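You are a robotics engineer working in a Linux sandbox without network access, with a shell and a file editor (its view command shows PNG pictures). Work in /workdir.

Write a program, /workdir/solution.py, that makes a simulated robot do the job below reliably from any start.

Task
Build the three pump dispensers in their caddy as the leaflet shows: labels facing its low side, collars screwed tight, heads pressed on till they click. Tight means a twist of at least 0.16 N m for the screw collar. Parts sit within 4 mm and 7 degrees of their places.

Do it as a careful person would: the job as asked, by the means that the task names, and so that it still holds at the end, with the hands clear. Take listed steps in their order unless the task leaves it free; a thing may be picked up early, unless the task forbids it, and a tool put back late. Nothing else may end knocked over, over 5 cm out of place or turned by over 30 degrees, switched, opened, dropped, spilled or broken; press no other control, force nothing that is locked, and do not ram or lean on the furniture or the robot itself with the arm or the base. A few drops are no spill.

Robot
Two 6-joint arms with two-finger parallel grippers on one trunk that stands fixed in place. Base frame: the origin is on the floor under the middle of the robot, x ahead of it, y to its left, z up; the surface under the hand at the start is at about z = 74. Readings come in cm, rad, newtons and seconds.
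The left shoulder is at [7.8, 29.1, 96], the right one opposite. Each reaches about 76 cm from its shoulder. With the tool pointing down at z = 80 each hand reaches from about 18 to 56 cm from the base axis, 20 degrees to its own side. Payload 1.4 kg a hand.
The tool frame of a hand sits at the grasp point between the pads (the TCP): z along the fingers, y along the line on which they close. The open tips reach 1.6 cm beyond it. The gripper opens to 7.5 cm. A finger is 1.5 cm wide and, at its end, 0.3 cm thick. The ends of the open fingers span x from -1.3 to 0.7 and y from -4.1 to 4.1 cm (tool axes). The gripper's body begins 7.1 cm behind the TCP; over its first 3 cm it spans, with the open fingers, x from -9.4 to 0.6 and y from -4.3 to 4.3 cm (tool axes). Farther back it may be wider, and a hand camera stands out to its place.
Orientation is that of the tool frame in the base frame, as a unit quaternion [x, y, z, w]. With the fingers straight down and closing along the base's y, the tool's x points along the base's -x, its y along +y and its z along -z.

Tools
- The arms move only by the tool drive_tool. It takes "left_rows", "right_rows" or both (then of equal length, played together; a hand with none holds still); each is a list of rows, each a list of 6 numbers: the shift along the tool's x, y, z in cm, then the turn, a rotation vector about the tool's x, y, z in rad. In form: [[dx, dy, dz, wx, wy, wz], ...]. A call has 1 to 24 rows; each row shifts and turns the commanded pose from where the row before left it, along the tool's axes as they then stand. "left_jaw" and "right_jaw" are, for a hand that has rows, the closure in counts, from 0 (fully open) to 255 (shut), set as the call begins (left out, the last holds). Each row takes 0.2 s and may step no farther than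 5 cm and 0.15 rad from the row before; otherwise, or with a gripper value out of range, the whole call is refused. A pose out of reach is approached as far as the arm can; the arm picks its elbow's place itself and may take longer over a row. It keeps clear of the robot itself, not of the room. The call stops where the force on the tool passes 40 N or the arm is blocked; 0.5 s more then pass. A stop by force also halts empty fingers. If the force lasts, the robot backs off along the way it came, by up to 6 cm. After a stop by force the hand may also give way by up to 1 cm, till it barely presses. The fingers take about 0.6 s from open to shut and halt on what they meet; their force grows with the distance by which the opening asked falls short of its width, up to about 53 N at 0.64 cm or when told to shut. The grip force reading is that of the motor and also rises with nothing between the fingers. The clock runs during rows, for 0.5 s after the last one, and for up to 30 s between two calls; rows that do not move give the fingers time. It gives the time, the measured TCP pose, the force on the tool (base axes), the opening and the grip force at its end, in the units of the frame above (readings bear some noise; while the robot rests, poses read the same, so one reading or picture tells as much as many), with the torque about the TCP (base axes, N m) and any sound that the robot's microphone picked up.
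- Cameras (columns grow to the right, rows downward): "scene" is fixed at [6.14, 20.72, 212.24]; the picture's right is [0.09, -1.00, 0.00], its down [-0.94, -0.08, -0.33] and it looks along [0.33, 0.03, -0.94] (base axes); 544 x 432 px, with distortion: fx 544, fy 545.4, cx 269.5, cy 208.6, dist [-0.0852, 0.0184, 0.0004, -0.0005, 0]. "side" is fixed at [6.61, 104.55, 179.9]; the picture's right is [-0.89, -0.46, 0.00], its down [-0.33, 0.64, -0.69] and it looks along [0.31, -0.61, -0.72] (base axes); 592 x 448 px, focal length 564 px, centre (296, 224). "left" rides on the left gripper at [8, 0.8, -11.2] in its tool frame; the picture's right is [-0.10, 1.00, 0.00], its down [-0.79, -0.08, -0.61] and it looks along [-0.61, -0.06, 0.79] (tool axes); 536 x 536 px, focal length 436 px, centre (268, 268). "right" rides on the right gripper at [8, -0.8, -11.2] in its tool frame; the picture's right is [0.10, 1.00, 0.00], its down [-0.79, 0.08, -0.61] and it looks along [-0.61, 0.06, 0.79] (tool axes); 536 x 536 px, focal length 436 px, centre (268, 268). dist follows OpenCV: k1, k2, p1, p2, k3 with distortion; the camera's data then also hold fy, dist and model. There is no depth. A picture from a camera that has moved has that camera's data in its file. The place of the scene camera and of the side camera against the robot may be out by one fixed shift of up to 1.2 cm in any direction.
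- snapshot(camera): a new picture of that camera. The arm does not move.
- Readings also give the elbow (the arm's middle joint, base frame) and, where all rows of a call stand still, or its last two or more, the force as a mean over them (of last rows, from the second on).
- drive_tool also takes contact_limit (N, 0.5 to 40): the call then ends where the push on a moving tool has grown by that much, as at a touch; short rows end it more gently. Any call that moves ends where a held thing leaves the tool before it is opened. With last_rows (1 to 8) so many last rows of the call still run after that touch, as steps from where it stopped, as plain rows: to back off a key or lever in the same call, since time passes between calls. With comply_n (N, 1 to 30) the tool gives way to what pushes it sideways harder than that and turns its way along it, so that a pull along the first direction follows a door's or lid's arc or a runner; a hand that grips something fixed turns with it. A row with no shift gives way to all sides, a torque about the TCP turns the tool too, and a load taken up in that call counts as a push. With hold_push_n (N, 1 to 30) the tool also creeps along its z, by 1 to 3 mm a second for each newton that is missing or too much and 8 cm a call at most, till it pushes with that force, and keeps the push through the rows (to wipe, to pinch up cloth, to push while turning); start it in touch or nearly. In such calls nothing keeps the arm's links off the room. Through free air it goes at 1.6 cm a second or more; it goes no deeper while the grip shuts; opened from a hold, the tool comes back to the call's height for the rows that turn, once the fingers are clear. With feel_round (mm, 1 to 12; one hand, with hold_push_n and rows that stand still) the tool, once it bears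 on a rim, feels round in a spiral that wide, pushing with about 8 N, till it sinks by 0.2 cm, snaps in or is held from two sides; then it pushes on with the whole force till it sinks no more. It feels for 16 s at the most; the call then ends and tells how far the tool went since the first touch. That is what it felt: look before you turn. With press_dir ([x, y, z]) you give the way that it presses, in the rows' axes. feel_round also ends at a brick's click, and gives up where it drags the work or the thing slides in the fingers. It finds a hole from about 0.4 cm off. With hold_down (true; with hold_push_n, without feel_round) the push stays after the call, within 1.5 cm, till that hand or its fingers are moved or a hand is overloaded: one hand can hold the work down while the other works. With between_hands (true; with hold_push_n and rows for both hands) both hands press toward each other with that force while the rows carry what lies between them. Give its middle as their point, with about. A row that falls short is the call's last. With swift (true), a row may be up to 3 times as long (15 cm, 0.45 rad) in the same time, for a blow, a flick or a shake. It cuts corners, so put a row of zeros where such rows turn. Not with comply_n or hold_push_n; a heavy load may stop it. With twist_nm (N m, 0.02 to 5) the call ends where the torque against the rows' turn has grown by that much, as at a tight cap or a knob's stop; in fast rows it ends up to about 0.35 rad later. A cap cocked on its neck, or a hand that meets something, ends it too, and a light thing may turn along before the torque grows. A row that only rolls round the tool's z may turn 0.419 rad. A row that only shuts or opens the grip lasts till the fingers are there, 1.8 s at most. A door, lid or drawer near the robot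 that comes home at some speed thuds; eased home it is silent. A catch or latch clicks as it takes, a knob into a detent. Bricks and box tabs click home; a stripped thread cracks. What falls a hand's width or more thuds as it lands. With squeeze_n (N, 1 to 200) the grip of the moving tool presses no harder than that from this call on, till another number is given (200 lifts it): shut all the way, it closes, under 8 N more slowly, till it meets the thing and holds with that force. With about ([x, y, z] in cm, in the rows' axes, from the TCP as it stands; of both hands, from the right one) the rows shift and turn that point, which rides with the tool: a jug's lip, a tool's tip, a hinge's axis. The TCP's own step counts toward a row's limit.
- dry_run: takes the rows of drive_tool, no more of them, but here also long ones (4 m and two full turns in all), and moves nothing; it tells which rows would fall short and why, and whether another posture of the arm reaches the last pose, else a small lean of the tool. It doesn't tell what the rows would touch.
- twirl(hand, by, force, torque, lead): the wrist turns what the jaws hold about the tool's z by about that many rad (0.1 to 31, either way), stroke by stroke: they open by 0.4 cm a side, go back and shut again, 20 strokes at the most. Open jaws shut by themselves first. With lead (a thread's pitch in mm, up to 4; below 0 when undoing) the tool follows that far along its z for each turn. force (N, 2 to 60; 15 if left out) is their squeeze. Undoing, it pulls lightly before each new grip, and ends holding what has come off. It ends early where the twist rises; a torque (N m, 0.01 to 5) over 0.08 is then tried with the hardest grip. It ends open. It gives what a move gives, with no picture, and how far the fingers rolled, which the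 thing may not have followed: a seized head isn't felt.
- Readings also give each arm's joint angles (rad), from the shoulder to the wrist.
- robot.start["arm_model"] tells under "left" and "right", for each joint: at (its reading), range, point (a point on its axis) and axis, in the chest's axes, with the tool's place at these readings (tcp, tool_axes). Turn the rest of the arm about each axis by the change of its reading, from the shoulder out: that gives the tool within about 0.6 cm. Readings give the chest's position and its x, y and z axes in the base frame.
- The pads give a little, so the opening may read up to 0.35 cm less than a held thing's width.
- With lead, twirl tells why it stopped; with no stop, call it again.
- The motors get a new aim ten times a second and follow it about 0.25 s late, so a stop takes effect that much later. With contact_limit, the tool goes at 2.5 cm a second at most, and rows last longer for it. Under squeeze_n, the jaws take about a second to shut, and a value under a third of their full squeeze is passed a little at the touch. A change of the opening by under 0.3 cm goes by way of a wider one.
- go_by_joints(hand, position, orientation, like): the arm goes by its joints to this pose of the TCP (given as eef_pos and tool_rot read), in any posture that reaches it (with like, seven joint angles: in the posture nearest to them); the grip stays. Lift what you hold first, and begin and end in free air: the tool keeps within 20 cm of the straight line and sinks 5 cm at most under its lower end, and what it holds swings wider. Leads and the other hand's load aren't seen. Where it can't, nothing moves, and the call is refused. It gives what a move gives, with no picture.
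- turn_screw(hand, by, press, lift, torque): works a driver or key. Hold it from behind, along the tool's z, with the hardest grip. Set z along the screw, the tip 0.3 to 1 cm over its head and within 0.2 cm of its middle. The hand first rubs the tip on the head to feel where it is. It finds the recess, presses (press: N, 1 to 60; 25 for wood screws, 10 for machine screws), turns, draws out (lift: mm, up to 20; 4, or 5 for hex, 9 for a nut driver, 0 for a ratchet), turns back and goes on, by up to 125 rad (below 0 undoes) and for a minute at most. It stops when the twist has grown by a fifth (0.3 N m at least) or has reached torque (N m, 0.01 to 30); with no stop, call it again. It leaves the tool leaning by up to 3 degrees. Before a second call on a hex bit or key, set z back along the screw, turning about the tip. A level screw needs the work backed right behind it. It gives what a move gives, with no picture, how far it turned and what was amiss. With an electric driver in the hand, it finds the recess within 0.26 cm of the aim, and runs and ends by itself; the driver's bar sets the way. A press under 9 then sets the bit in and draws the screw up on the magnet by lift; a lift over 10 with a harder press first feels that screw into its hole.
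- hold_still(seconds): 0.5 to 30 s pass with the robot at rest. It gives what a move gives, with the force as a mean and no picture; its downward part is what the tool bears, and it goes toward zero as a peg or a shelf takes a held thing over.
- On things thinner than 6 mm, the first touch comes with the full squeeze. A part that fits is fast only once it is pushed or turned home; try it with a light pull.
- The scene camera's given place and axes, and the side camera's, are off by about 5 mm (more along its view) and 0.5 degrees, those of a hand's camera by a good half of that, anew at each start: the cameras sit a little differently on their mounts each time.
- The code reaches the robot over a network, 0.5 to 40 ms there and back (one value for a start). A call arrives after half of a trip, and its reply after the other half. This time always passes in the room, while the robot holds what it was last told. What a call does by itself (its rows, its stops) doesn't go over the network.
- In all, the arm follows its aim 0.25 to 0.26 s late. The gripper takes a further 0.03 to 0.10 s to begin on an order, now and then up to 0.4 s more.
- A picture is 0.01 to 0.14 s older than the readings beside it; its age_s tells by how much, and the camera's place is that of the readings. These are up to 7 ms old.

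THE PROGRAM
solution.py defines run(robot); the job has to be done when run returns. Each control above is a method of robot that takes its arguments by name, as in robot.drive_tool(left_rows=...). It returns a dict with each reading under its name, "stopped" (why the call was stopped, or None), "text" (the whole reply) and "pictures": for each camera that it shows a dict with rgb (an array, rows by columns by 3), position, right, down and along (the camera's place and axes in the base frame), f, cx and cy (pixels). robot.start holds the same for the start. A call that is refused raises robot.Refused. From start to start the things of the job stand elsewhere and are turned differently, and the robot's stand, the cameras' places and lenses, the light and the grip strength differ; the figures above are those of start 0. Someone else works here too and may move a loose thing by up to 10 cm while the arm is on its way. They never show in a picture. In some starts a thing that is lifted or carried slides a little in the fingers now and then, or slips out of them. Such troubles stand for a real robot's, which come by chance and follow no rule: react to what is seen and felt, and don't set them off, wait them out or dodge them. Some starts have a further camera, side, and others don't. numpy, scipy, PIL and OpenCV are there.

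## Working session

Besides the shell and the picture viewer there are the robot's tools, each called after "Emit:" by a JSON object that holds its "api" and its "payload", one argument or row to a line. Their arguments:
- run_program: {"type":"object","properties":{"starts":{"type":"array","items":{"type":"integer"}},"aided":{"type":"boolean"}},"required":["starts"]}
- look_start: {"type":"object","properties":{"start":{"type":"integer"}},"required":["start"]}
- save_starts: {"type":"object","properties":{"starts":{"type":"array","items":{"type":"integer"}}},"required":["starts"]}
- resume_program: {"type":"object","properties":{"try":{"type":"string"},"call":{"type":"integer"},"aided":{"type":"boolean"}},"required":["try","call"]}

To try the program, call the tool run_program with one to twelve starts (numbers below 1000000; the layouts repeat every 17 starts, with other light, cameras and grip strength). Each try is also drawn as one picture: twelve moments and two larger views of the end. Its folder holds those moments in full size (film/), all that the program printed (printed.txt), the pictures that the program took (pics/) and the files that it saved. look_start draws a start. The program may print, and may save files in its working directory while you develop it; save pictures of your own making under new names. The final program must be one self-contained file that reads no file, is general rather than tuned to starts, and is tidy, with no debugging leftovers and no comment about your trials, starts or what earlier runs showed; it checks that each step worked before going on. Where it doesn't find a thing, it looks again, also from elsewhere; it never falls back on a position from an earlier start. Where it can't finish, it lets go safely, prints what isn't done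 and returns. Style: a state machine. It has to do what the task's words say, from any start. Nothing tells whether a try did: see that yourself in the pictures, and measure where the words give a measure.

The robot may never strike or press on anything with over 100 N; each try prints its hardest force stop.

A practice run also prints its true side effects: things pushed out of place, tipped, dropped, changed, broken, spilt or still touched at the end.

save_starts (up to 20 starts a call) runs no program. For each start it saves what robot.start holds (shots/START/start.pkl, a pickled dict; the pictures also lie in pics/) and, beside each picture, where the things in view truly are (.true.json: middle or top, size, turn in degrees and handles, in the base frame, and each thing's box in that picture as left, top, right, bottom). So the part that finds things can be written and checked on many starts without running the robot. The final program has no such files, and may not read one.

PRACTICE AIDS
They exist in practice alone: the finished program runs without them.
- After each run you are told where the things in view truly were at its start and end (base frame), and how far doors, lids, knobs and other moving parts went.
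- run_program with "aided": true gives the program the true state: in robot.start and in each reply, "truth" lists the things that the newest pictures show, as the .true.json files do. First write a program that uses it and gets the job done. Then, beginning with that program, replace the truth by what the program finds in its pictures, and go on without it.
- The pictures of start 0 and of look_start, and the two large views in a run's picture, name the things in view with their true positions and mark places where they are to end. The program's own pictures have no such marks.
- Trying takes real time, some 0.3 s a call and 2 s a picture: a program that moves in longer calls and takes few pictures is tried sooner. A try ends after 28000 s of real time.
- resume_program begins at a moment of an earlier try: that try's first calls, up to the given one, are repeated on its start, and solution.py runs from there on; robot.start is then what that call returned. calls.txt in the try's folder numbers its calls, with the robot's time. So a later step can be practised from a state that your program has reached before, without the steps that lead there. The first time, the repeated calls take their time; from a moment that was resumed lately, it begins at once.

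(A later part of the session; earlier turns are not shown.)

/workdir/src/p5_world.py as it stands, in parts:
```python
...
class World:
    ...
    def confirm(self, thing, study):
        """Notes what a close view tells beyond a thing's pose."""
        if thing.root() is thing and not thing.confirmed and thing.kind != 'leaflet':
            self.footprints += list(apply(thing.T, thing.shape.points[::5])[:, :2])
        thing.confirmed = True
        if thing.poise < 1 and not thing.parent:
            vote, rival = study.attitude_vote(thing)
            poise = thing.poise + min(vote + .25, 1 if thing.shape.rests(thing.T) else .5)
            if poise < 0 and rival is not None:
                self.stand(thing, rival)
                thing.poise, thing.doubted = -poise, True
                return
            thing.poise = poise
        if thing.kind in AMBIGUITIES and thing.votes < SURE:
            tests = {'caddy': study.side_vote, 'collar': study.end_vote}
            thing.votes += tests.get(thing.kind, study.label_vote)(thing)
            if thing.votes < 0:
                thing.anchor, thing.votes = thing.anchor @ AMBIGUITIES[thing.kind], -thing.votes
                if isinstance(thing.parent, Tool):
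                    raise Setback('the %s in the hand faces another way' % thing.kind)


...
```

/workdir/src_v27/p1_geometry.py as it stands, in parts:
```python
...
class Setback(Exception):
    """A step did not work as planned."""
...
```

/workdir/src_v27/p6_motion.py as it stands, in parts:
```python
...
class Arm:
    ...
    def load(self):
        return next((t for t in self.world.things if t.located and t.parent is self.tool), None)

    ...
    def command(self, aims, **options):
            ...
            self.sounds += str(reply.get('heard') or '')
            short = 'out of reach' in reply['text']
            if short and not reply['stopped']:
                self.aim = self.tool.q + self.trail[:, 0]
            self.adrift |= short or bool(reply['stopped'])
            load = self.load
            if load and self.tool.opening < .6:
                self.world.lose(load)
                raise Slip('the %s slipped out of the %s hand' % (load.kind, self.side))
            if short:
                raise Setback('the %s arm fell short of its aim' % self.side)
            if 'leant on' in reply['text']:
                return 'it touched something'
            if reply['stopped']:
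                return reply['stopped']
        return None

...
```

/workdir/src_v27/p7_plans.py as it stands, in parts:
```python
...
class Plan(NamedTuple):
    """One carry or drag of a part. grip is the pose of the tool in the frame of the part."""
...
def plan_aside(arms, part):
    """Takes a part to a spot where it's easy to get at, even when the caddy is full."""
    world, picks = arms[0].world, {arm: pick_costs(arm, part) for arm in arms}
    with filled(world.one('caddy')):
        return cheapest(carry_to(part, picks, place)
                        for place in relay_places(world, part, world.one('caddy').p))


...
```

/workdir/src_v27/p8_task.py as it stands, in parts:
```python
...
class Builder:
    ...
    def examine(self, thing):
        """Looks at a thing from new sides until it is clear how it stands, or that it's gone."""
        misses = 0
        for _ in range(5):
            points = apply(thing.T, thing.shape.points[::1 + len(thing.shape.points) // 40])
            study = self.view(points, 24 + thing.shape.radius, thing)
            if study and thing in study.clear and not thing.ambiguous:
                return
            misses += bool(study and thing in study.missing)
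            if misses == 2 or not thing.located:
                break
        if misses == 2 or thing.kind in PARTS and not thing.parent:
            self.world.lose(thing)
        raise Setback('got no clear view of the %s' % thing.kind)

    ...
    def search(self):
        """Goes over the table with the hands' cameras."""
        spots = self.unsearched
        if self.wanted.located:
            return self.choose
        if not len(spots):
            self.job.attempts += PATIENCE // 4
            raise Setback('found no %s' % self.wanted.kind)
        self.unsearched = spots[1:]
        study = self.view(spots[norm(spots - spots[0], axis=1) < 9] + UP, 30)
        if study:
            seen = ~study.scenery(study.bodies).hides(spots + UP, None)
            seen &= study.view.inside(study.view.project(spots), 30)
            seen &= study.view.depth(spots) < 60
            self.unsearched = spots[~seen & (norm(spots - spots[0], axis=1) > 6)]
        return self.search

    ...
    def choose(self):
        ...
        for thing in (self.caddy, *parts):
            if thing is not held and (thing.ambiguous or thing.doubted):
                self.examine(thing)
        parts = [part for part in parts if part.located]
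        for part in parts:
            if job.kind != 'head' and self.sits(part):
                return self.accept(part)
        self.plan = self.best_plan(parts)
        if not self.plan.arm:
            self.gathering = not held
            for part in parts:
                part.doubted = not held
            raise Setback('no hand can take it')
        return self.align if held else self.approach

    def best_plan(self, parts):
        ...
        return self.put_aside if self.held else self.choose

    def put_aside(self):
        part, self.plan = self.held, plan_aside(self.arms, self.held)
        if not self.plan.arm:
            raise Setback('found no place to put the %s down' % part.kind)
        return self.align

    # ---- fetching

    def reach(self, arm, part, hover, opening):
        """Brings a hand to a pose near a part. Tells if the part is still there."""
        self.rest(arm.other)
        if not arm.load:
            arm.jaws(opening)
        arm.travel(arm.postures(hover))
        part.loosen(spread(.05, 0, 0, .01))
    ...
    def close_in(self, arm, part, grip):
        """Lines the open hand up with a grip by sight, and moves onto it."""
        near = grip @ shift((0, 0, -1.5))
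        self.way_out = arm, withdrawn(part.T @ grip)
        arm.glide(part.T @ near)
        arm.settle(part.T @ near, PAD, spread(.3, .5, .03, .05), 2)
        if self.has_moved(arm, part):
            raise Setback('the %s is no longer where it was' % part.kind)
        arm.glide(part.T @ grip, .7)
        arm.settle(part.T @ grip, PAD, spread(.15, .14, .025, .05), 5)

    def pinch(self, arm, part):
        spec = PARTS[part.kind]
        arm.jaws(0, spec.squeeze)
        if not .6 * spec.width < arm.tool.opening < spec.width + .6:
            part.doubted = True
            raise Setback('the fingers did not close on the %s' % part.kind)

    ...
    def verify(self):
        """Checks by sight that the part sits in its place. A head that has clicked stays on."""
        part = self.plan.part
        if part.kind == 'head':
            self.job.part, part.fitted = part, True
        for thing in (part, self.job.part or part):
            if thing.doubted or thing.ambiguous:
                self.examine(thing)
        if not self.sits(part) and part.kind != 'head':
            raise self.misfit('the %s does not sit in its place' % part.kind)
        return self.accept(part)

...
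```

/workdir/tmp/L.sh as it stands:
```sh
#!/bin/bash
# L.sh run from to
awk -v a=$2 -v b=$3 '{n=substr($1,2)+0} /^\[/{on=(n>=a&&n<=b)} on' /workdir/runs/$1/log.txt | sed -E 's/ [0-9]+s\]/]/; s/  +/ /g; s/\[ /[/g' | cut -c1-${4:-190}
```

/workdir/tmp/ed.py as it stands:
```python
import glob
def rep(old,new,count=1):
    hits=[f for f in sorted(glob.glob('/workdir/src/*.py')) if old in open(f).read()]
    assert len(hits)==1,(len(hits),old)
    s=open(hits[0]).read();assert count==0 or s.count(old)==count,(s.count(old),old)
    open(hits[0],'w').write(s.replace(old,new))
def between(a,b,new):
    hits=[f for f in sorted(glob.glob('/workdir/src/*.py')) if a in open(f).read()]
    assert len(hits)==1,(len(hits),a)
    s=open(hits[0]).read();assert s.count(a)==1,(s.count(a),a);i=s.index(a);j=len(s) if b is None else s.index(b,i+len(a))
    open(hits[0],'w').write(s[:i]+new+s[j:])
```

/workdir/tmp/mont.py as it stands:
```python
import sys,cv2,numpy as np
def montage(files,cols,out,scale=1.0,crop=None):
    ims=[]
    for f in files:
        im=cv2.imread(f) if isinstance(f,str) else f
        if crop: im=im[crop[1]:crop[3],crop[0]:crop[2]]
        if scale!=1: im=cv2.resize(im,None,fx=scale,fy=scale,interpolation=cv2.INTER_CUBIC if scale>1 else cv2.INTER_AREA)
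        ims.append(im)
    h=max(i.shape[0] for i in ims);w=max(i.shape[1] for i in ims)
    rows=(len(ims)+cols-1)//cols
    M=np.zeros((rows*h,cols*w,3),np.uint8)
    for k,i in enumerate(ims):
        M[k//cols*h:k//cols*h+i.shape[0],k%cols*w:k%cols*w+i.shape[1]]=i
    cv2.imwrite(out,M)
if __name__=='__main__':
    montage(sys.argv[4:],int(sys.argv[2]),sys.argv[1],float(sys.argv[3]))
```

```bash
cd /workdir/tmp; cat > e31.py <<'EOF'
from ed import *
rep("faces another way' % thing.kind)","faces another way' % thing)")
rep("hand' % (load.kind, self.side))","hand' % (load, self.side))")
rep("view of the %s' % thing.kind)","view of the %s' % thing)")
rep("'found no %s' % self.wanted.kind)","'found no %s' % self.wanted)")
rep("where it was' % part.kind)","where it was' % part)",2)
rep("close on the %s' % part.kind)","close on the %s' % part)")
rep("sit in its place' % part.kind)","sit in its place' % part)")
rep('''        if not self.plan.arm:
            self.gathering = not held
            for part in parts:
                part.doubted = not held
            raise Setback('no hand can take it')
        return self.align if held else self.approach
''','''        if held:
            return self.align if self.plan.arm else self.put_aside
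        if not self.plan.arm:
            self.gathering = True
            for part in parts:
                part.doubted = True
            raise Setback('no hand can take it')
        return self.approach
''')
between('''    def put_aside(self):
''','''    # ---- fetching''','''    def put_aside(self):
        """Takes the part in the hand to a free spot, or else back to where it was taken."""
        (part, origin), holder = self.taken, next(arm for arm in self.arms if arm.load)
        self.plan = plan_aside(self.arms, part)
        if not self.plan.arm:
            self.plan = Plan(0, holder, part, None, origin)
        return self.align

''')
EOF
python e31.py; cd ..; grep -n "PRINT\|TEXT" runs/027_start104/log.txt | cut -c1-200| head -30; bash tmp/L.sh 027_start104 440 500 170
```

```text
135:[105 218s] TEXT stopped in row 20 (left hand): the held thing left the tool; the commanded pose is now the measured one ['stopped in row 20 (left hand): the held thing left the tool; the commanded
152:[105 218s] PRINT brown bottle: the brown slipped out of the left hand
162:[110 228s] PRINT brown bottle: no hand can take it
311:[234 551s] TEXT stopped in row 11 (left hand): the held thing left the tool; the commanded pose is now the measured one ['stopped in row 11 (left hand): the held thing left the tool; the commanded
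328:[234 551s] PRINT brown bottle: the brown slipped out of the left hand
677:[490 1134s] PRINT pump of the brown bottle: it caught on the rim
725:[528 1288s] PRINT pump of the brown bottle: it caught on the rim
769:[554 1384s] PRINT pump of the brown bottle: a pose is out of reach of the right arm
1060:[771 2226s] PRINT collar of the brown bottle: it caught on the rim
1344:[1033 3263s] TEXT None ['heard: snap']
1394:[1069 3392s] TEXT None ['heard: snap']
1444:[1107 3520s] TEXT None ['heard: snap']
1454:[1113 3541s] PRINT All three dispensers are built.
[440] look left 0.1s sea1.00 bro0.97 pum0.87 vbro3.0
[440] pump true [50.9 16.9 87.8] yaw -80.0 tilt 0 err [-0.41 0.4 0.01] dyaw 0.0 lean 0.5 Q0.87/1.42 inhand [0.08 -0. 0.07] [-0.1 0.2 -0. ]
[440] green true [50.8 16.8 81.3] yaw -89.0 tilt 0 err [-0.33 0.43 0. ] dyaw 0.0 lean 0.1
[443] settle 3 calls err 2.80 [0.09 0.2 0.01]
[443] == work_in pump of the green bottle 
[444] st F [-0.3, 0.4, 0.6] M [0.02, -0.01, -0.02] lag [12 22 9 -20 21 10] open 1.39 off 0.37 0.05 
[444] == release pump of the green bottle 
[446] jaws (2.99,) 2.95 0.0
[448] look left 0.1s fin0.98 fin1.00 gre0.92 blu0.97 sea0.97 sea1.00 bro0.99 pum0.84 vbro3.0
[448] pump true [50.9 17. 84.3] yaw -80.0 tilt 0 err [-0.48 0.43 0.02] dyaw 0.0 lean 0.3 Q0.84/0.84 
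[448] green true [50.9 16.8 81.3] yaw -88.0 tilt 0 err [-0.43 0.45 0. ] dyaw -0.9 lean 0.1
[448] == verify pump of the green bottle 
[448] == choose pump of the green bottle 
[448] == gather pump of the brown bottle 
[448] == choose pump of the brown bottle 
[449] look scene 0.2s sea0.44
[450] look side 0.2s MISS seal
[450] == approach pump of the brown bottle right cost 2.28 tilt 50 pump [54.69 -23.59 85.99] 
[453] jaws (3.8899999999999997,) 3.86 0.1
[456] END 0.02 facing 0.41 scale 12 votes 4.0 table collar true [41.5 -3.1 75.1] yaw -123.0 tilt 0 err [-0.28 0.42 0.01] dyaw -0.0 lean 0.0
[456] look right 0.2s fin0.94 fin0.98 blu0.67 cad0.78 bro0.67 rac0.84 col1.00 hea0.97 pum0.75 pum0.81 MISS pump vbro3.0
[456] pump true [55. -24. 82.4] yaw -90.0 tilt 0 err [-0.28 0.4 -0.02] dyaw -0.0 lean 0.1 Q0.75/0.65 
[456] == grasp pump of the brown bottle 
[457] settle 0 calls err 0.66 [-0.1 -0.14 -0.09]
[458] END 0.00 facing 0.36 scale 13 votes 4.0 table collar true [41.5 -3.1 75.1] yaw -123.0 tilt 0 err [-0.28 0.42 0.01] dyaw 0.0 lean 0.0
[458] look right 0.1s fin0.98 fin0.94 blu0.59 cad0.76 rac0.95 col1.00 hea0.97 pum0.83 pum0.80
[458] pump true [55. -24. 82.4] yaw -90.0 tilt 0 err [-0.28 0.39 -0.02] dyaw 0.0 lean 0.1 Q0.83/0.70 
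[459] settle 0 calls err 0.97 [-0.02 -0.13 -0. ]
[460] jaws (0, 45) 1.37 50.3
[462] look right 0.7s gre1.00 blu0.57 sea0.59 sea1.00 cad0.73 bro0.94 rac0.98 hea0.99 pum0.58 pum0.54 vbro3.0
[462] pump true [54.7 -24. 93.9] yaw -100.0 tilt 3 err [-0.46 -0.87 0.86] dyaw 0.0 lean 16.2 Q0.58/1.99 inhand [0.65 0.03 0.05] [-2.6 16.1 0.9]
[462] == align pump of the brown bottle 
[464] look right 0.4s gre1.00 blu0.95 sea1.00 bro0.80 hea0.99 pum0.47
[464] pump true [41.9 5.9 83.7] yaw -111.0 tilt 13 err [-0.81 -0.66 1.07] dyaw 0.0 lean 27.7 Q0.47/2.01 inhand [0.66 0.03 0.04] [-2.4 16.3 0.9]
[464] brown true [51. 9. 81.3] yaw -88.0 tilt 0 err [-0.4 0.36 0.03] dyaw -1.1 lean 0.1
[466] look right 0.2s pum0.50
[466] pump true [51.5 10.4 97.4] yaw -129.0 tilt 14 err [-1.35 -0.88 0.33] dyaw -0.0 lean 0.8 Q0.50/2.04 inhand [0.66 0.03 0.05] [-2.4 16.2 0.9]
[466] brown true [51. 9. 81.3] yaw -88.0 tilt 0 err [-0.4 0.36 0.03] dyaw -1.1 lean 0.1
[468] look right 0.1s MISS pump
[468] pump true [51.9 10.2 95.9] yaw -129.0 tilt 15 err [-1.46 -0.86 0.27] dyaw 0.0 lean 0.5 Q-1.00/2.06 inhand [0.66 0.03 0.05] [-2.4 16.2 0.9]
[468] brown true [51. 9. 81.3] yaw -88.0 tilt 0 err [-0.4 0.36 0.03] dyaw -1.1 lean 0.1
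[468] == inspect pump of the brown bottle 
[471] END 0.22 facing 0.69 scale 10 votes 4.0 table collar true [41.5 -3.1 75.1] yaw -123.0 tilt 0 err [-0.29 0.41 0.01] dyaw 0.0 lean 0.0
[471] look left 0.7s fin1.00 fin0.94 gre1.00 blu0.77 sea1.00 cad0.97 bro0.95 rac0.95 col1.00 hea1.00 pum0.68 pum0.83 MISS pump
[471] pump true [51.9 10.2 95.7] yaw -129.0 tilt 15 err [-1.45 -0.85 0.29] dyaw -0.0 lean 0.5 Q-1.00/2.23 inhand [0.66 0.03 0.05] [-2.4 16.2 0.9]
[471] brown true [51. 9. 81.3] yaw -88.0 tilt 0 err [-0.38 0.39 0.03] dyaw -0.2 lean 0.1
[473] == thread pump of the brown bottle 
[474] settle 1 calls err 0.88 [-0.09 -0.01 0.06]
[475] st F [0.4, 0.5, 0.6] M [-0.02, 0.02, 0.01] lag [-3 17 21 -28 -7 -15] open 1.35 off 0.26 8.21 
[476] look right 0.3s pum0.64 pum0.68
[476] pump true [52. 10.4 92.2] yaw -129.0 tilt 15 err [-1.37 -0.69 0.31] dyaw -0.0 lean 1.1 Q0.64/2.06 inhand [0.78 0.03 0.14] [-2.4 15.5 0.9]
[476] brown true [51. 9. 81.3] yaw -88.0 tilt 0 err [-0.38 0.39 0.03] dyaw -0.2 lean 0.1
[477] st F [-0.6, 0.3, 0.9] M [0.04, 0.04, 0.0] lag [-4 21 14 -5 -4 -11] open 1.35 off 0.58 4.47 
[478] look right 0.2s gre0.88 pum0.64 MISS pump
[478] pump true [52.1 10.5 88.5] yaw -128.0 tilt 16 err [-1.41 -0.64 0.23] dyaw -0.0 lean 1.2 Q-1.00/1.83 inhand [0.78 0.03 0.14] [-2.4 15.5 0.9]
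[478] brown true [51. 8.8 81.4] yaw -89.0 tilt 2 err [-0.37 0.59 -0.07] dyaw 0.8 lean 0.1
[478] == centre pump of the brown bottle 
[481] settle 3 calls err 2.23 [0.23 0.13 0.08]
[482] look right 0.3s gre0.91 pum0.46 pum0.64
[482] pump true [52.2 10.1 87.5] yaw -129.0 tilt 15 err [-1.39 -0.59 0.33] dyaw -0.0 lean 0.6 Q0.46/1.62 inhand [0.78 0.03 0.16] [-2.5 15.3 0.8]
[482] brown true [51. 8.4 81.5] yaw -89.0 tilt 8 err [-0.37 0.99 -0.17] dyaw 0.8 lean 0.1
[485] settle 3 calls err 0.77 [0.06 0.01 0.03]
[485] == work_in pump of the brown bottle 
[486] st F [-1.2, 1.0, 3.1] M [0.03, 0.1, 0.03] lag [-1 31 27 6 18 0] open 1.35 off 1.35 1.52 
[487] st F [-0.2, 1.4, 2.5] M [0.05, 0.08, 0.08] lag [4 -3 23 36 43 5] open 1.35 off 1.38 1.40 
[488] st F [0.3, 1.9, 1.6] M [0.1, 0.02, -0.02] lag [-9 -6 31 48 0 -21] open 1.35 off 1.56 1.40 
[489] st F [-0.8, 0.6, 3.8] M [0.12, 0.17, 0.14] lag [2 10 32 59 61 2] open 1.35 off 1.49 0.94 
[490] st F [-1.4, 1.8, 3.8] M [0.19, 0.05, 0.03] lag [-11 16 34 90 11 -36] open 1.35 off 1.50 0.91 
[490] PRINT pump of the brown bottle: it caught on the rim
[490] pump true [51.7 11.7 85.1] yaw -128.0 tilt 22 err [-1.49 -1.18 0.08] dyaw -0.0 lean 2.4
[490] == recover pump of the brown bottle 
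[492] == choose pump of the brown bottle 
[492] == align pump of the brown bottle 
[492] == check_seal pump of the brown bottle 
[497] END 0.52 facing 0.80 scale 11 votes 4.0 table collar true [41.5 -3.1 75.1] yaw -123.0 tilt 0 err [-0.29 0.41 0.01] dyaw 0.0 lean 0.0
[497] look left 0.2s fin0.95 fin1.00 gre0.90 blu0.88 sea1.00 cad0.96 bro0.84 rac0.96 col1.00 hea1.00 pum0.57 pum0.80
[497] pump true [-8. -56. 103.4] yaw 71.0 tilt 20 err [0.2 1.61 1.09] dyaw 0.0 lean 38.6 Q-1.00/-1.00 inhand [0.78 0.03 0.16] [-2.5 15.3 0.8]
[497] brown true [51. 9. 81.3] yaw -90.0 tilt 0 err [-0.36 0.37 0.03] dyaw 1.4 lean 0.1
[497] == choose pump of the brown bottle 
[497] == align pump of the brown bottle 
```

```bash
cd /workdir; ls runs/027_start104/o046* runs/027_start104/o047*; python tmp/mont.py tmp/m.png 3 0.8 runs/027_start104/o0462_right.jpg runs/027_start104/o0464_right.jpg runs/027_start104/o0466_right.jpg runs/027_start104/o0468_right.jpg runs/027_start104/o0471_left.jpg runs/027_start104/o0476_right.jpg
```

```text
runs/027_start104/o0462_right.jpg
runs/027_start104/o0464_right.jpg
runs/027_start104/o0466_right.jpg
runs/027_start104/o0468_right.jpg
runs/027_start104/o0471_left.jpg
runs/027_start104/o0476_right.jpg
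runs/027_start104/o0478_right.jpg
```

View /workdir/tmp/m.png

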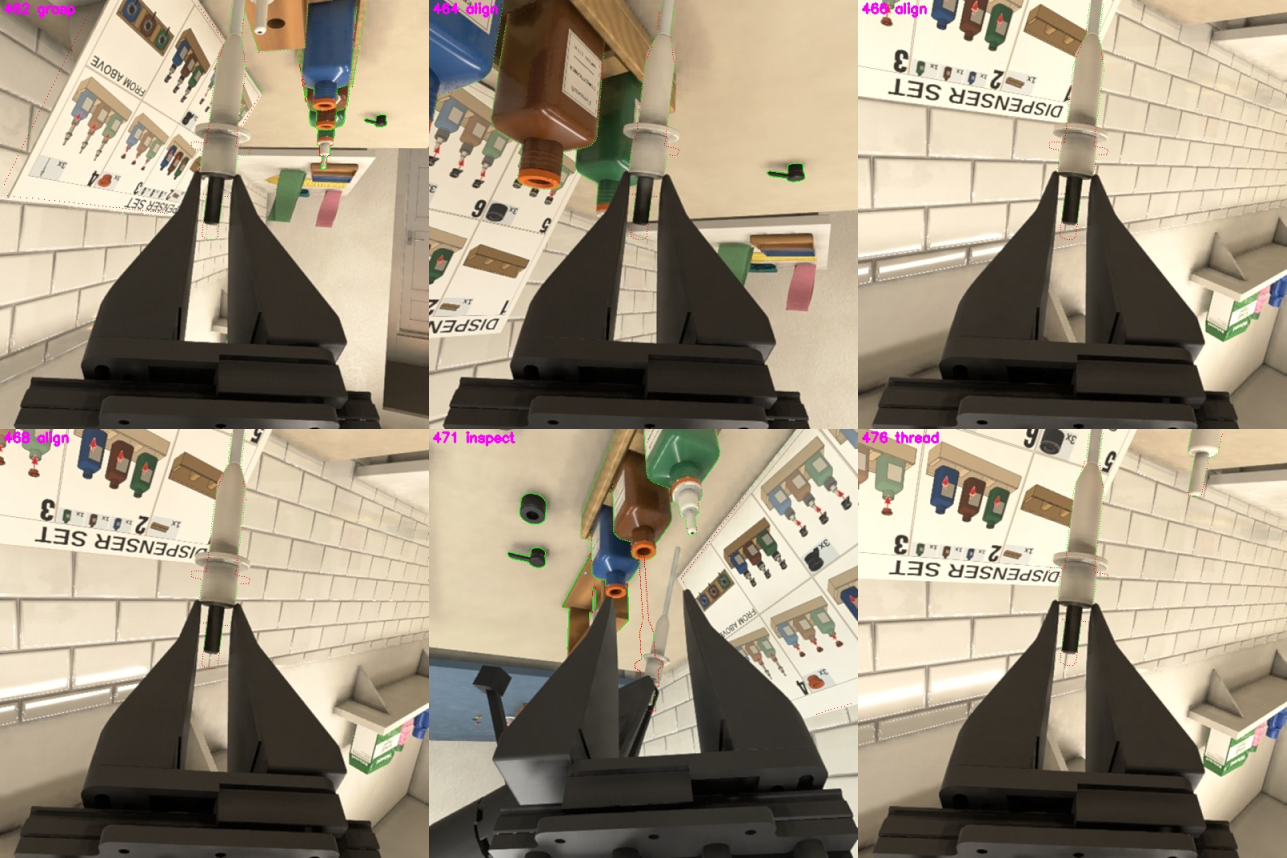

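```bash
cd /workdir/tmp; cat ck.py t_cock.py; cat ../dev/hooks.py | head -150; ls ../runs/027_start104/c04*
```

```text
from lib import *
import gzip
class Called(Exception): pass
class Proxy:
    class Refused(Exception): pass
    def __getattr__(s,name):
        if name.startswith('__'): raise AttributeError(name)
        def call(**k): raise Called(name)
        return call
class U(pickle.Unpickler):
    def find_class(s,m,n): return Proxy if n=='Proxy' else getattr(S,n) if hasattr(S,n) and not m.startswith(('numpy','builtins','scipy')) else super().find_class(m,n)
def load(run,n): return U(gzip.open(sorted(glob.glob(f'/workdir/runs/{run}/c{n:04d}_*.pkl'))[-1])).load()
from ck import *
from replay import events, decode, records
cases=[('025_start42',245,250),('025_start42',809,824),('025_start55',272,283),('025_start68',363,368)]
for run,n0,n1 in cases:
    R=records(run);E=events(run)
    for slide,swing in ((3,5),(4,7)):
        b=load(run,n0);w=b.world
        seal=[s for s in w.all('seal') if s.fitted and s.parent is b.plan.place.anchor][0]
        seal.unsettle(slide,swing);w.let_go=seal
        print(run,n0,slide,swing)
        for n,state,op,*a in E:
            if n<n0 or n>=n1: continue
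            if op=='update': w.tools[a[0]].update(*a[1:])
            elif op=='look':
                n+=not a[1]
                st=w.look(a[0],decode(R[n][2]['pictures'][a[0]]),a[2])
                e=b.misplacement(seal)
                tr=[(t['centre'],t.get('tilt')) for t in R[n][2].get('truth',[]) if t['name']=='neck seal' and np.linalg.norm(np.array(t['centre'])-seal.middle)<3]
                print('  ',n,a[0],'q %.2f f %.2f sh %.2f'%(st.qualities.get(seal,-1),st.firmness.get(seal,-1),st.shares.get(seal,-1)),'mid',S.apply(e,(0,0,.64)).round(2),'lean %.0f'%np.degrees(S.lean_of(e)),b.sits(seal),tr)
        if seal.located:
            for arm in b.arms:
                c=S.grip_costs(arm,seal,seal.T,S.lift_of(seal),S.WIDE,[])
                k=np.unravel_index(c.argmin(),c.shape);T=seal.T@S.grips('seal',S.HEADINGS[k],S.TILTS[k])
                print('   pick',arm.side,'%.2f'%c.min(),np.isfinite(c).sum(),'slant %.2f'%T[2,1],'tilt',np.degrees(S.TILTS[k]).round())


# ================================================================ development hooks
import os, pickle, time, traceback, sys, gzip
np.set_printoptions(precision=2, suppress=True, linewidth=200)
_KIND = {'neck seal': 'seal', 'screw collar': 'collar', 'pump head': 'head', 'caddy': 'caddy', 'pump': 'pump', **{c + ' bottle': c for c in COLOURS}}
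class _D: log = None; n = 0; looks = 0; truth = None; t = 0; replies = []; t0 = time.time(); builder = None; overlays = True; prints = 0; depth = 0; events = None
def say(*a):
    print('[%d %.0fs]' % (_D.n, time.time() - _D.t0), *a, file=_D.log, flush=True)
class Proxy:
    def __init__(s, robot): s.robot = robot; s.start = robot.start; s.Refused = robot.Refused
    def __getstate__(s): return dict(start=s.start)
    def __getattr__(s, name):
        if name.startswith('__') or name == 'robot': raise AttributeError(name)
        def call(**k):
            r = getattr(s.robot, name)(**k); _D.n += 1
            _D.truth = r.get('truth', _D.truth)
            pics = {c: {**p, 'rgb': cv2.imencode('.png', p['rgb'])[1]} for c, p in (r.get('pictures') or {}).items()}
            pickle.dump((name, k, {**r, 'pictures': pics}), _D.rec); _D.rec.flush()
            if name != 'snapshot':
                odd = [l for l in r['text'].split('\n') if not l.startswith(('left', 'right', 't:', 'chest', 'truth', 'stops so far', 'heard: none'))]
                if odd or r['stopped']: say('TEXT', r['stopped'], odd)
            return r
        return call
def true_parts():
    out = []
    for t in _D.truth or []:
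        if t['name'] in _KIND: out.append((_KIND[t['name']], np.array(t['centre'], float), t.get('yaw', 0), t.get('tilt', 0)))
    return out
_MID = {'seal': (0, 0, .64), 'pump': (0, 0, -3.6), 'caddy': (0, 0, 3.1), 'collar': (0, 0, 1.1), 'head': (0, -1.55, 1.1)}
def versus(t):
    c = apply(t.T, _MID.get(t.kind, (0, 0, 6.1))); o = [a for a in true_parts() if a[0] == t.kind]
    if not o: return '%s %s' % (t.kind, c)
    k, p, yaw, tilt = min(o, key=lambda a: norm(a[1] - c))
    return '%s true %s yaw %s tilt %s err %s dyaw %.1f lean %.1f' % (t.kind, p, yaw, tilt, c - p, math.degrees(wrap(yaw_of(t.T) - math.radians(yaw), t.shape.period or 1e-9)), math.degrees(lean_of(t.T)))
def overlay(world, name, pic):
    kept = dict(world.table_colours); st = Study(world, name, pic); world.table_colours = kept; im = pic['rgb'][:, :, ::-1].copy(); v = st.view
    for s in st.sight([t for t in world.things if t.located]):
        u = v.project(apply(s.thing.T, s.points)); e, c = st.photo.edges(s.thing.shape.colour, u, s.normals, 2.5)
        for a, ee, cc in zip(np.round(u).astype(int), e, c):
            if 0 <= a[1] < im.shape[0] and 0 <= a[0] < im.shape[1]: im[a[1], a[0]] = (0, 255, 0) if cc > .3 and abs(ee) < 1.5 else (0, 0, 255)
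    return im
_look = World.look
def look(self, name, picture=None, *a, **k):
    picture = picture or self.robot.snapshot(camera=name)['pictures'][name]
    t0 = time.process_time(); st = _look(self, name, picture, *a, **k); q = st.qualities
    say('look', name, '%.1fs' % (time.process_time() - t0), ' '.join('%s%.2f' % (t.kind[:3], v) for t, v in q.items() if name in SIDES or v < .5), *['MISS ' + t.kind for t in st.missing], *['v%s%.1f' % (t.kind[:3], t.votes) for t in q if t.kind in AMBIGUITIES and t.votes < 4 and name in SIDES])
    b = _D.builder
    if b and b.plan and b.plan.part and _D.truth and name in SIDES and b.job and b.state.__name__ not in ('choose', 'search'):
        say('     ', versus(b.plan.part), 'Q%.2f/%.2f' % (q.get(b.plan.part, -1), st.shares.get(b.plan.part, -1)), held(b.plan.part))
        if b.plan.place and b.plan.place.anchor and b.state.__name__ not in ('approach', 'grasp'): say('     ', versus(b.plan.place.anchor))
    if _D.overlays:
        im = overlay(self, name, picture); cv2.putText(im, '%d %s' % (_D.n, b.state.__name__ if b else ''), (4, 16), 0, .55, (255, 0, 255), 2)
        cv2.imwrite('o%04d_%s.jpg' % (_D.n, name), im, [cv2.IMWRITE_JPEG_QUALITY, 92])
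    return st
def held(t):
    if not isinstance(t.parent, Tool): return ''
    e = t.belief.x[t.cells]; return 'inhand %s %s' % (e[:3], np.degrees(e[3:]).round(1))
World.look = look
_stand = World.stand
def stand(self, thing, T):
    was = thing.p if thing.located else None; _stand(self, thing, T)
    if _D.n > 0: say('  STAND from', was, versus(thing))
World.stand = stand
_print = print
def print(*a, **k):
    if 'file' not in k:
        if sys.exc_info()[0] not in (None, Setback): say(traceback.format_exc())
        say('PRINT', *a); a = ('[%d]' % _D.n, *a)
        b = _D.builder
        if b and b.plan and b.plan.part and _D.truth: say('     ', versus(b.plan.part))
        _D.prints += 1
        if not str(a[1]).startswith(('Not done', 'All three', 'Trace')): return
        a = (str(a)[:150], 'setbacks', _D.prints - 1)
    _print(*a, **k)
_settle = Arm.settle
def settle(self, goal, point, slack, *a, **k):
    n = _D.n; e = _settle(self, goal, point, slack, *a, **k)
    say('  settle %d calls err %.2f' % (_D.n - n, e), apply(self.tool.T, point) - apply(goal, point)); return e
Arm.settle = settle
_jaws = Arm.jaws
def jaws(self, *a, **k):
    r = _jaws(self, *a, **k); say('  jaws', a, self.tool.opening, self.reply[self.side + '_grip_force']); return r
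Arm.jaws = jaws
def status(arm, tag=''):
    r = arm.reply; b = _D.builder
    say('  st', tag, 'F', r.get(arm.side + '_mean force', r[arm.side + '_force']), 'M', r[arm.side + '_moment'], 'lag', np.round(1e3 * (arm.aim - arm.tool.q)).astype(int), 'open', arm.tool.opening, 'off %.2f %.2f' % b.offset() if b.plan and b.plan.place else '', 'turned %.2f' % b.job.turned if b.job and b.job.turned else '')
_work = Arm.work
def work(self, path, *a, **k):
    r = _work(self, path, *a, **k); status(self); return r
Arm.work = work
def checkpoint(b):
    with gzip.open('c%04d_%s.pkl' % (_D.n, b.state.__name__), 'wb', 1) as f:
        start = b.world.robot.start
        b.world.robot.start = {**start, 'pictures': {c: {**p, 'rgb': np.zeros_like(p['rgb'])} for c, p in start['pictures'].items()}}
        pickle.dump(b, f); b.world.robot.start = start
class _U(pickle.Unpickler):
    def find_class(s, m, n): return globals()[n] if n in globals() and not m.startswith(('numpy', 'builtins', 'scipy')) else super().find_class(m, n)
def restore(path, robot):
    b = _U(gzip.open(path)).load(); b.world.robot.robot = robot; b.world.robot.Refused = robot.Refused
    _D.n = int(os.path.basename(path)[1:5]); return b
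def _register():
    import types
    if __name__ not in sys.modules or getattr(sys.modules[__name__], 'Builder', None) is not Builder:
        m = types.ModuleType(__name__); m.__dict__.update(globals()); sys.modules[__name__] = m
def traced(b):
    name = b.state.__name__
    if name == 'screw': return
    if name in ('choose', 'approach', 'align', 'recover', 'take_collar', 'thread', 'work_in', 'press', 'drag', 'square', 'verify', 'trim', 'gather'):
        try: checkpoint(b)
        except Exception as e: say('no checkpoint', repr(e))
    say('==', name, b.job or '', *((b.plan.arm.side, 'cost %.2f tilt %.0f' % (b.plan.cost, math.degrees(math.atan2(math.hypot(*b.plan.grip[:2, 2]), -b.plan.grip[2, 2])) * np.sign(-b.plan.grip[2, 0] or 1)), b.plan.part.kind, b.plan.part.p, '' if b.plan.place.anchor else ('RELAY %s' if b.plan.place.entry else 'DRAG %s') % b.plan.place.T[:3, 3]) if name == 'approach' else ()), (b.strokes.arm.side, np.round(b.strokes[2:], 2)) if name == 'square' and b.job.kind == 'collar' else np.degrees(b.askew()).round(1) if name == 'trim' else '')
def _ident(t): return None if t is None else t.side if isinstance(t, Tool) else _D.builder.world.things.index(t)
def _record(cls, name, make):
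    f = getattr(cls, name)
    def g(self, *a, **k):
        if _D.depth == 0 and (_D.builder or name == 'update'):
            pickle.dump((_D.n, _D.builder.state.__name__ if _D.builder else 'init', name, *make(self, *a, **k)), _D.events); _D.events.flush()
        _D.depth += 1
        try: return f(self, *a, **k)
        finally: _D.depth -= 1
    setattr(cls, name, g)
_record(Tool, 'update', lambda s, q, lag, o: (s.side, q, lag, o))
_record(World, 'look', lambda s, name, picture=None, seek=False: (name, picture is not None, seek))
_record(World, 'lose', lambda s, t: (_ident(t),))
_record(World, 'take', lambda s, t, tool, grip: (_ident(t), tool.side, grip))
_record(Thing, 'loosen', lambda s, d: (_ident(s), d))
_record(Thing, 'spin', lambda s, *a: (_ident(s), *a))
_record(Thing, 'attach', lambda s, p, d: (_ident(s), _ident(p), d))
_record(Thing, 'put', lambda s, p, T, d: (_ident(s), _ident(p), T, d, s.T, None))
RESUME = None
LIMIT = 14
def stop_at(b): return b.setbacks >= LIMIT or _D.n > 1500
def resumed(b): pass
def run(robot):
    _register(); _D.log = open('log.txt', 'w'); _D.rec = open('rec.pkl', 'wb'); _D.events = open('events.pkl', 'wb'); _D.truth = robot.start.get('truth'); _D.t0 = time.time()
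    pickle.dump(dict(robot.start), _D.rec)
    try:
        b = _D.builder = restore(RESUME, robot) if RESUME else Builder(Proxy(robot))
        resumed(b)
        while b.state and not stop_at(b):
            traced(b)
            b.step()
        b.report()
    except Exception:
        say(traceback.format_exc()); print(traceback.format_exc()[-400:])
    try: checkpoint(b)
    except Exception: pass
    say('END cpu %.0f' % time.process_time())
_confirm = World.confirm
../runs/027_start104/c0400_work_in.pkl
../runs/027_start104/c0405_choose.pkl
../runs/027_start104/c0405_gather.pkl
../runs/027_start104/c0405_verify.pkl
../runs/027_start104/c0407_approach.pkl
../runs/027_start104/c0421_align.pkl
../runs/027_start104/c0433_thread.pkl
../runs/027_start104/c0443_work_in.pkl
../runs/027_start104/c0448_choose.pkl
../runs/027_start104/c0448_gather.pkl
../runs/027_start104/c0448_verify.pkl
../runs/027_start104/c0450_approach.pkl
../runs/027_start104/c0462_align.pkl
../runs/027_start104/c0473_thread.pkl
../runs/027_start104/c0485_work_in.pkl
../runs/027_start104/c0490_recover.pkl
../runs/027_start104/c0492_align.pkl
../runs/027_start104/c0492_choose.pkl
../runs/027_start104/c0497_align.pkl
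../runs/027_start104/c0497_choose.pkl
```

```bash
cd /workdir; cat src/p3*.py; grep -n "pump" -B1 -A6 src/p2*.py | head -60
```

```text
# ------------------------------------------------------------------------------------ vision

# Blur makes things look smaller by about this many pixels all round.
BLEED = .4


class View:
    """A camera's lens at a pose whose axes are the picture's right, down and along."""

    def __init__(self, picture, T):
        self.R, self.p = T[:3, :3], T[:3, 3]
        self.focal = np.array([picture['f'], picture.get('fy', picture['f'])])
        self.centre = np.array([picture['cx'], picture['cy']]) - .5
        self.distortion = picture.get('dist')
        self.size = np.array(picture['rgb'].shape[1::-1])

    def distort(self, xy):
        if self.distortion is None:
            return xy
        k1, k2, p1, p2, k3 = self.distortion
        x, y = xy[..., 0], xy[..., 1]
        r = np.minimum(x * x + y * y, 1.)
        gain = 1 + r * (k1 + r * (k2 + r * k3))
        return np.stack([x * gain + 2 * p1 * x * y + p2 * (r + 2 * x * x),
                         y * gain + p1 * (r + 2 * y * y) + 2 * p2 * x * y], -1)

    def project(self, points):
        q = (points - self.p) @ self.R
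        return self.distort(q[..., :2] / np.maximum(q[..., 2:], .05)) * self.focal + self.centre

    def depth(self, points):
        return (points - self.p) @ self.R[:, 2]

    def scale(self, point):
        """Pixels for each cm at that point."""
        return self.focal[0] / max(self.depth(point), 2.)

    def inside(self, pixels, border=4):
        return np.all((pixels > border) & (pixels < self.size - 1 - border), -1)

    def on_level(self, pixels, z):
        """Where the rays of these pixels meet the level z; far off if they don't."""
        seen = (np.asarray(pixels, float) - self.centre) / self.focal
        xy = seen
        for _ in range(4):
            xy = xy + seen - self.distort(xy)
        rays = xy @ self.R[:, :2].T + self.R[:, 2]
        reach = (z - self.p[2]) / (rays[..., 2:] + 1e-9)
        return self.p + rays * np.where(reach > 0, reach, 1e3)

    def slopes(self, points, normals):
        """How fast the pixels of points move along their normals with a twist of the points."""
        moved = self.project(points + .01 * EYE[:, None]) - self.project(points)
        pull = np.einsum('kij,ij->ik', moved, normals) / .01
        return np.c_[pull, np.cross(points, pull)]


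def outline(shape, T, view, spacing=2.5):
    """Points on a shape's outline, in its own frame, and their outward normals in the picture."""
    points, normals = [np.zeros((0, 3))], [np.zeros((0, 2))]
    eye = apply(inverse(T), view.p)
    for piece in shape.pieces:
        corners = apply(T, piece.points)
        if view.depth(corners).min() < .5:
            continue
        pixels = view.project(corners)
        start = cv2.convexHull(pixels.astype(np.float32), returnPoints=False).ravel()
        end = np.roll(start, -1)
        edges = pixels[end] - pixels[start]
        lengths = norm(edges, axis=1) + 1e-9
        way = np.r_[0, np.cumsum(lengths)]
        count = int(np.clip(way[-1] / spacing, 8, 240))
        at = (np.arange(count) + .5) * way[-1] / count
        k = np.searchsorted(way, at) - 1
        share = ((at - way[k]) / lengths[k])[:, None]
        found = piece.points[start[k]] * (1 - share) + piece.points[end[k]] * share
        free = np.ones(count, bool)
        for other in shape.pieces:
            if other is not piece:
                free &= np.isinf(other.hit(eye, found - eye, .02))
        points.append(found[free])
        normals.append((edges[k, ::-1] * (1, -1) / lengths[k, None])[free])
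    return np.vstack(points), np.vstack(normals)


def sample(image, pixels):
    pixels = np.asarray(pixels, np.float32)
    flat = pixels.reshape(-1, pixels.shape[-2], 2)
    values = cv2.remap(image, flat, None, cv2.INTER_LINEAR, borderMode=cv2.BORDER_REPLICATE)
    return values.reshape(pixels.shape[:-1] + image.shape[2:])


def commonest_colour(pixels):
    """The colour that most of the brighter pixels share."""
    logs = np.log(pixels + 1.)
    logs = logs[logs.mean(1) > np.percentile(logs.mean(1), 80) - .6]
    hues = np.diff(logs, axis=1)
    trials = hues[::max(1, len(hues) // 80)]
    close = norm(trials[:, None] - hues, axis=2) < .03
    return np.exp(np.median(logs[close[close.sum(1).argmax()]], axis=0)) - 1


class Photo:
    """A picture, balanced so that the table is grey, and its maps of the parts' colours.

    White things take on the shade of what is round them, and so do the bottles' glossy flanks
    when seen from close by: any edge may be theirs.
    """

    def __init__(self, rgb, table_colour, close):
        self.glossy = ('white', *COLOURS) if close else ('white',)
        self.image = rgb.astype(np.float32) / np.float32(table_colour)
        r, g, b = cv2.split(cv2.GaussianBlur(self.image, (0, 0), .6))
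        total = r + g + b + .1
        self.light, self.red, self.yellow = (r + g + b) / 3, (r - g) / total, (g - b) / total
        self.maps = {}

    def map(self, colour):
        if colour not in self.maps:
            self.maps[colour] = self.likeness(colour).astype(np.float32)
        return self.maps[colour]

    def likeness(self, colour):
        light, red, yellow = self.light, self.red, self.yellow
        if colour == 'orange':
            return ramp(red, .07, .17) * ramp(red - 1.15 * yellow, -.01, .03)
        if colour == 'brown':
            return ramp(red, .03, .09) * ramp(red - 1.15 * yellow, -.03, .01) * ramp(light, .8, .55)
        if colour == 'wood':
            return (ramp(yellow, .02, .055) * ramp(yellow - 1.05 * red, -.01, .01)
                    * ramp(red, 0, .02))
        if colour == 'rack':
            return ramp(red, .04, .09) * ramp(red - .7 * yellow, -.01, .015)
        if colour == 'green':
            return ramp(red, -.04, -.1) * ramp(yellow, -.05, 0)
        if colour == 'blue':
            return ramp(yellow, -.06, -.13) * ramp(red, -.01, -.05)
        if colour == 'dark':
            return ramp(light, .75, .4) * ramp(np.hypot(red, yellow + .015), .11, .06)
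        if colour == 'table':
            return (ramp(light, .4, .6) * ramp(np.hypot(red, yellow), .04, .02)
                    * (1 - self.map('paper')))
        if colour == 'paper':
            return ramp(light, .6, .8) * ramp(red + yellow, -.01, -.025)
        return (ramp(light, .4, .6) * ramp(red + yellow, 0, -.03)
                * ramp(np.hypot(red, yellow + .02), .09, .05))

    def grain(self, width):
        """How clearly the picture has edges of one direction, as vectors of twice their angle."""
        if width not in self.maps:
            image = cv2.GaussianBlur(np.sqrt(self.image), (0, 0), .4 + .3 * width)
            x, y = (cv2.Sobel(image, -1, k, 1 - k) * width / 8 for k in (1, 0))
            sums = np.dstack([(x * x - y * y).sum(2), (2 * x * y).sum(2), (x * x + y * y).sum(2)])
            sums = cv2.GaussianBlur(sums, (0, 0), .8 * width)
            self.maps[width] = sums[..., :2] / (sums[..., 2:] + 2e-4)
        return self.maps[width]

    def borders(self, pixels, normals, width):
        """How well the picture's edges, of whatever colours, run across the normals."""
        x, y = np.moveaxis(normals, -1, 0)
        grain = sample(self.grain(width), pixels)
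        return grain[..., 0] * (x * x - y * y) + grain[..., 1] * 2 * x * y

    def edges(self, colour, pixels, normals, reach):
        """Offset along each normal to where the colour ends, and how clear that edge is."""
        steps = np.arange(-int(2 * reach) - 8, int(2 * reach) + 9) / 2
        lines = pixels[:, None] + steps[:, None] * normals[:, None]
        aside = normals[:, None, ::-1] * (-.6, .6)
        colours = (sample(self.image, lines + aside) + sample(self.image, lines - aside)) / 2
        sums = np.cumsum(sample(self.map(colour), lines), 1)
        at = np.arange(8, len(steps) - 8)
        drop = (sums[:, at - 2] - sums[:, at - 7] - sums[:, at + 6] + sums[:, at + 1]) / 5
        contrast = norm(colours[:, at + 1] - colours[:, at - 1], axis=2)
        if colour in self.glossy:
            drop = np.maximum(drop, self.borders(lines[:, at], normals[:, None], 1) - .2)
        nearness = 1 - .4 * (steps[at] / (reach + 1)) ** 2
        best = (np.maximum(drop, 0) * contrast * nearness).argmax(1)
        row = np.arange(len(pixels))
        near = at[best, None] + np.arange(-3, 4)
        change = colours[row, near[:, -1]] - colours[row, near[:, 0]]
        slope = colours[row[:, None], near + 1] - colours[row[:, None], near - 1]
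        mass = np.maximum(np.einsum('ijk,ik->ij', slope, change), 0) ** 2 + 1e-15
        clear = ramp(drop[row, best], .15, .45) * ramp(contrast[row, best], .02, .08)
        return (mass * steps[near]).sum(1) / mass.sum(1) + BLEED, clear

    def search(self, colour, pixels, normals, window, blocked):
        """Shifts of an outline within a window, and how well it borders the colour at each."""
        step = max(1., window / 14)
        shifts = np.c_[tuple(grid(*[np.arange(-int(window / step), int(window / step) + 1)] * 2))]
        every = 1 + len(pixels) // 100
        lines = pixels[::every] + step * shifts[:, None]
        reach = normals[::every] * (.5 + step)
        inner, outer = (sample(self.map(colour), lines + k * reach) for k in (-1, 1))
        fit = inner - outer
        if colour in self.glossy:
            fit = .4 * fit + .7 * self.borders(lines, normals[::every], round(.4 + step / 2))
        usable = 1 - sample(blocked, lines)
        count = np.maximum(usable.sum(1), .7 * usable.shape[1])
        return step * shifts, (fit * usable).sum(1) / count


114-                  falls=[(0, 69), (0, 180)]),
115:    'pump': Shape('white', [loft((PUMP_TIP, .2), (PUMP_TIP + .08, .255), (-4.1, .255)),
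116-                            loft((-4.2, .26), (-3, .6), (0, .6)), loft((0, 1.2), (.2, 1.2)),
117-                            loft((.1, .755), (1.87, .755), (1.98, .66)),
118-                            loft((1.9, .35), (3.9, .35), (3.97, .3))],
119-                  falls=[(0, 85)], props=[(0, 25), (0, 55), (0, 115)]),
120-    'collar': Shape('dark', [loft((0, 1.59), (2.07, 1.59), (2.2, 1.46))], falls=[(0, 90)]),
121-    'head': Shape('dark', [loft((0, 1.08), (.95, 1.08)),
```

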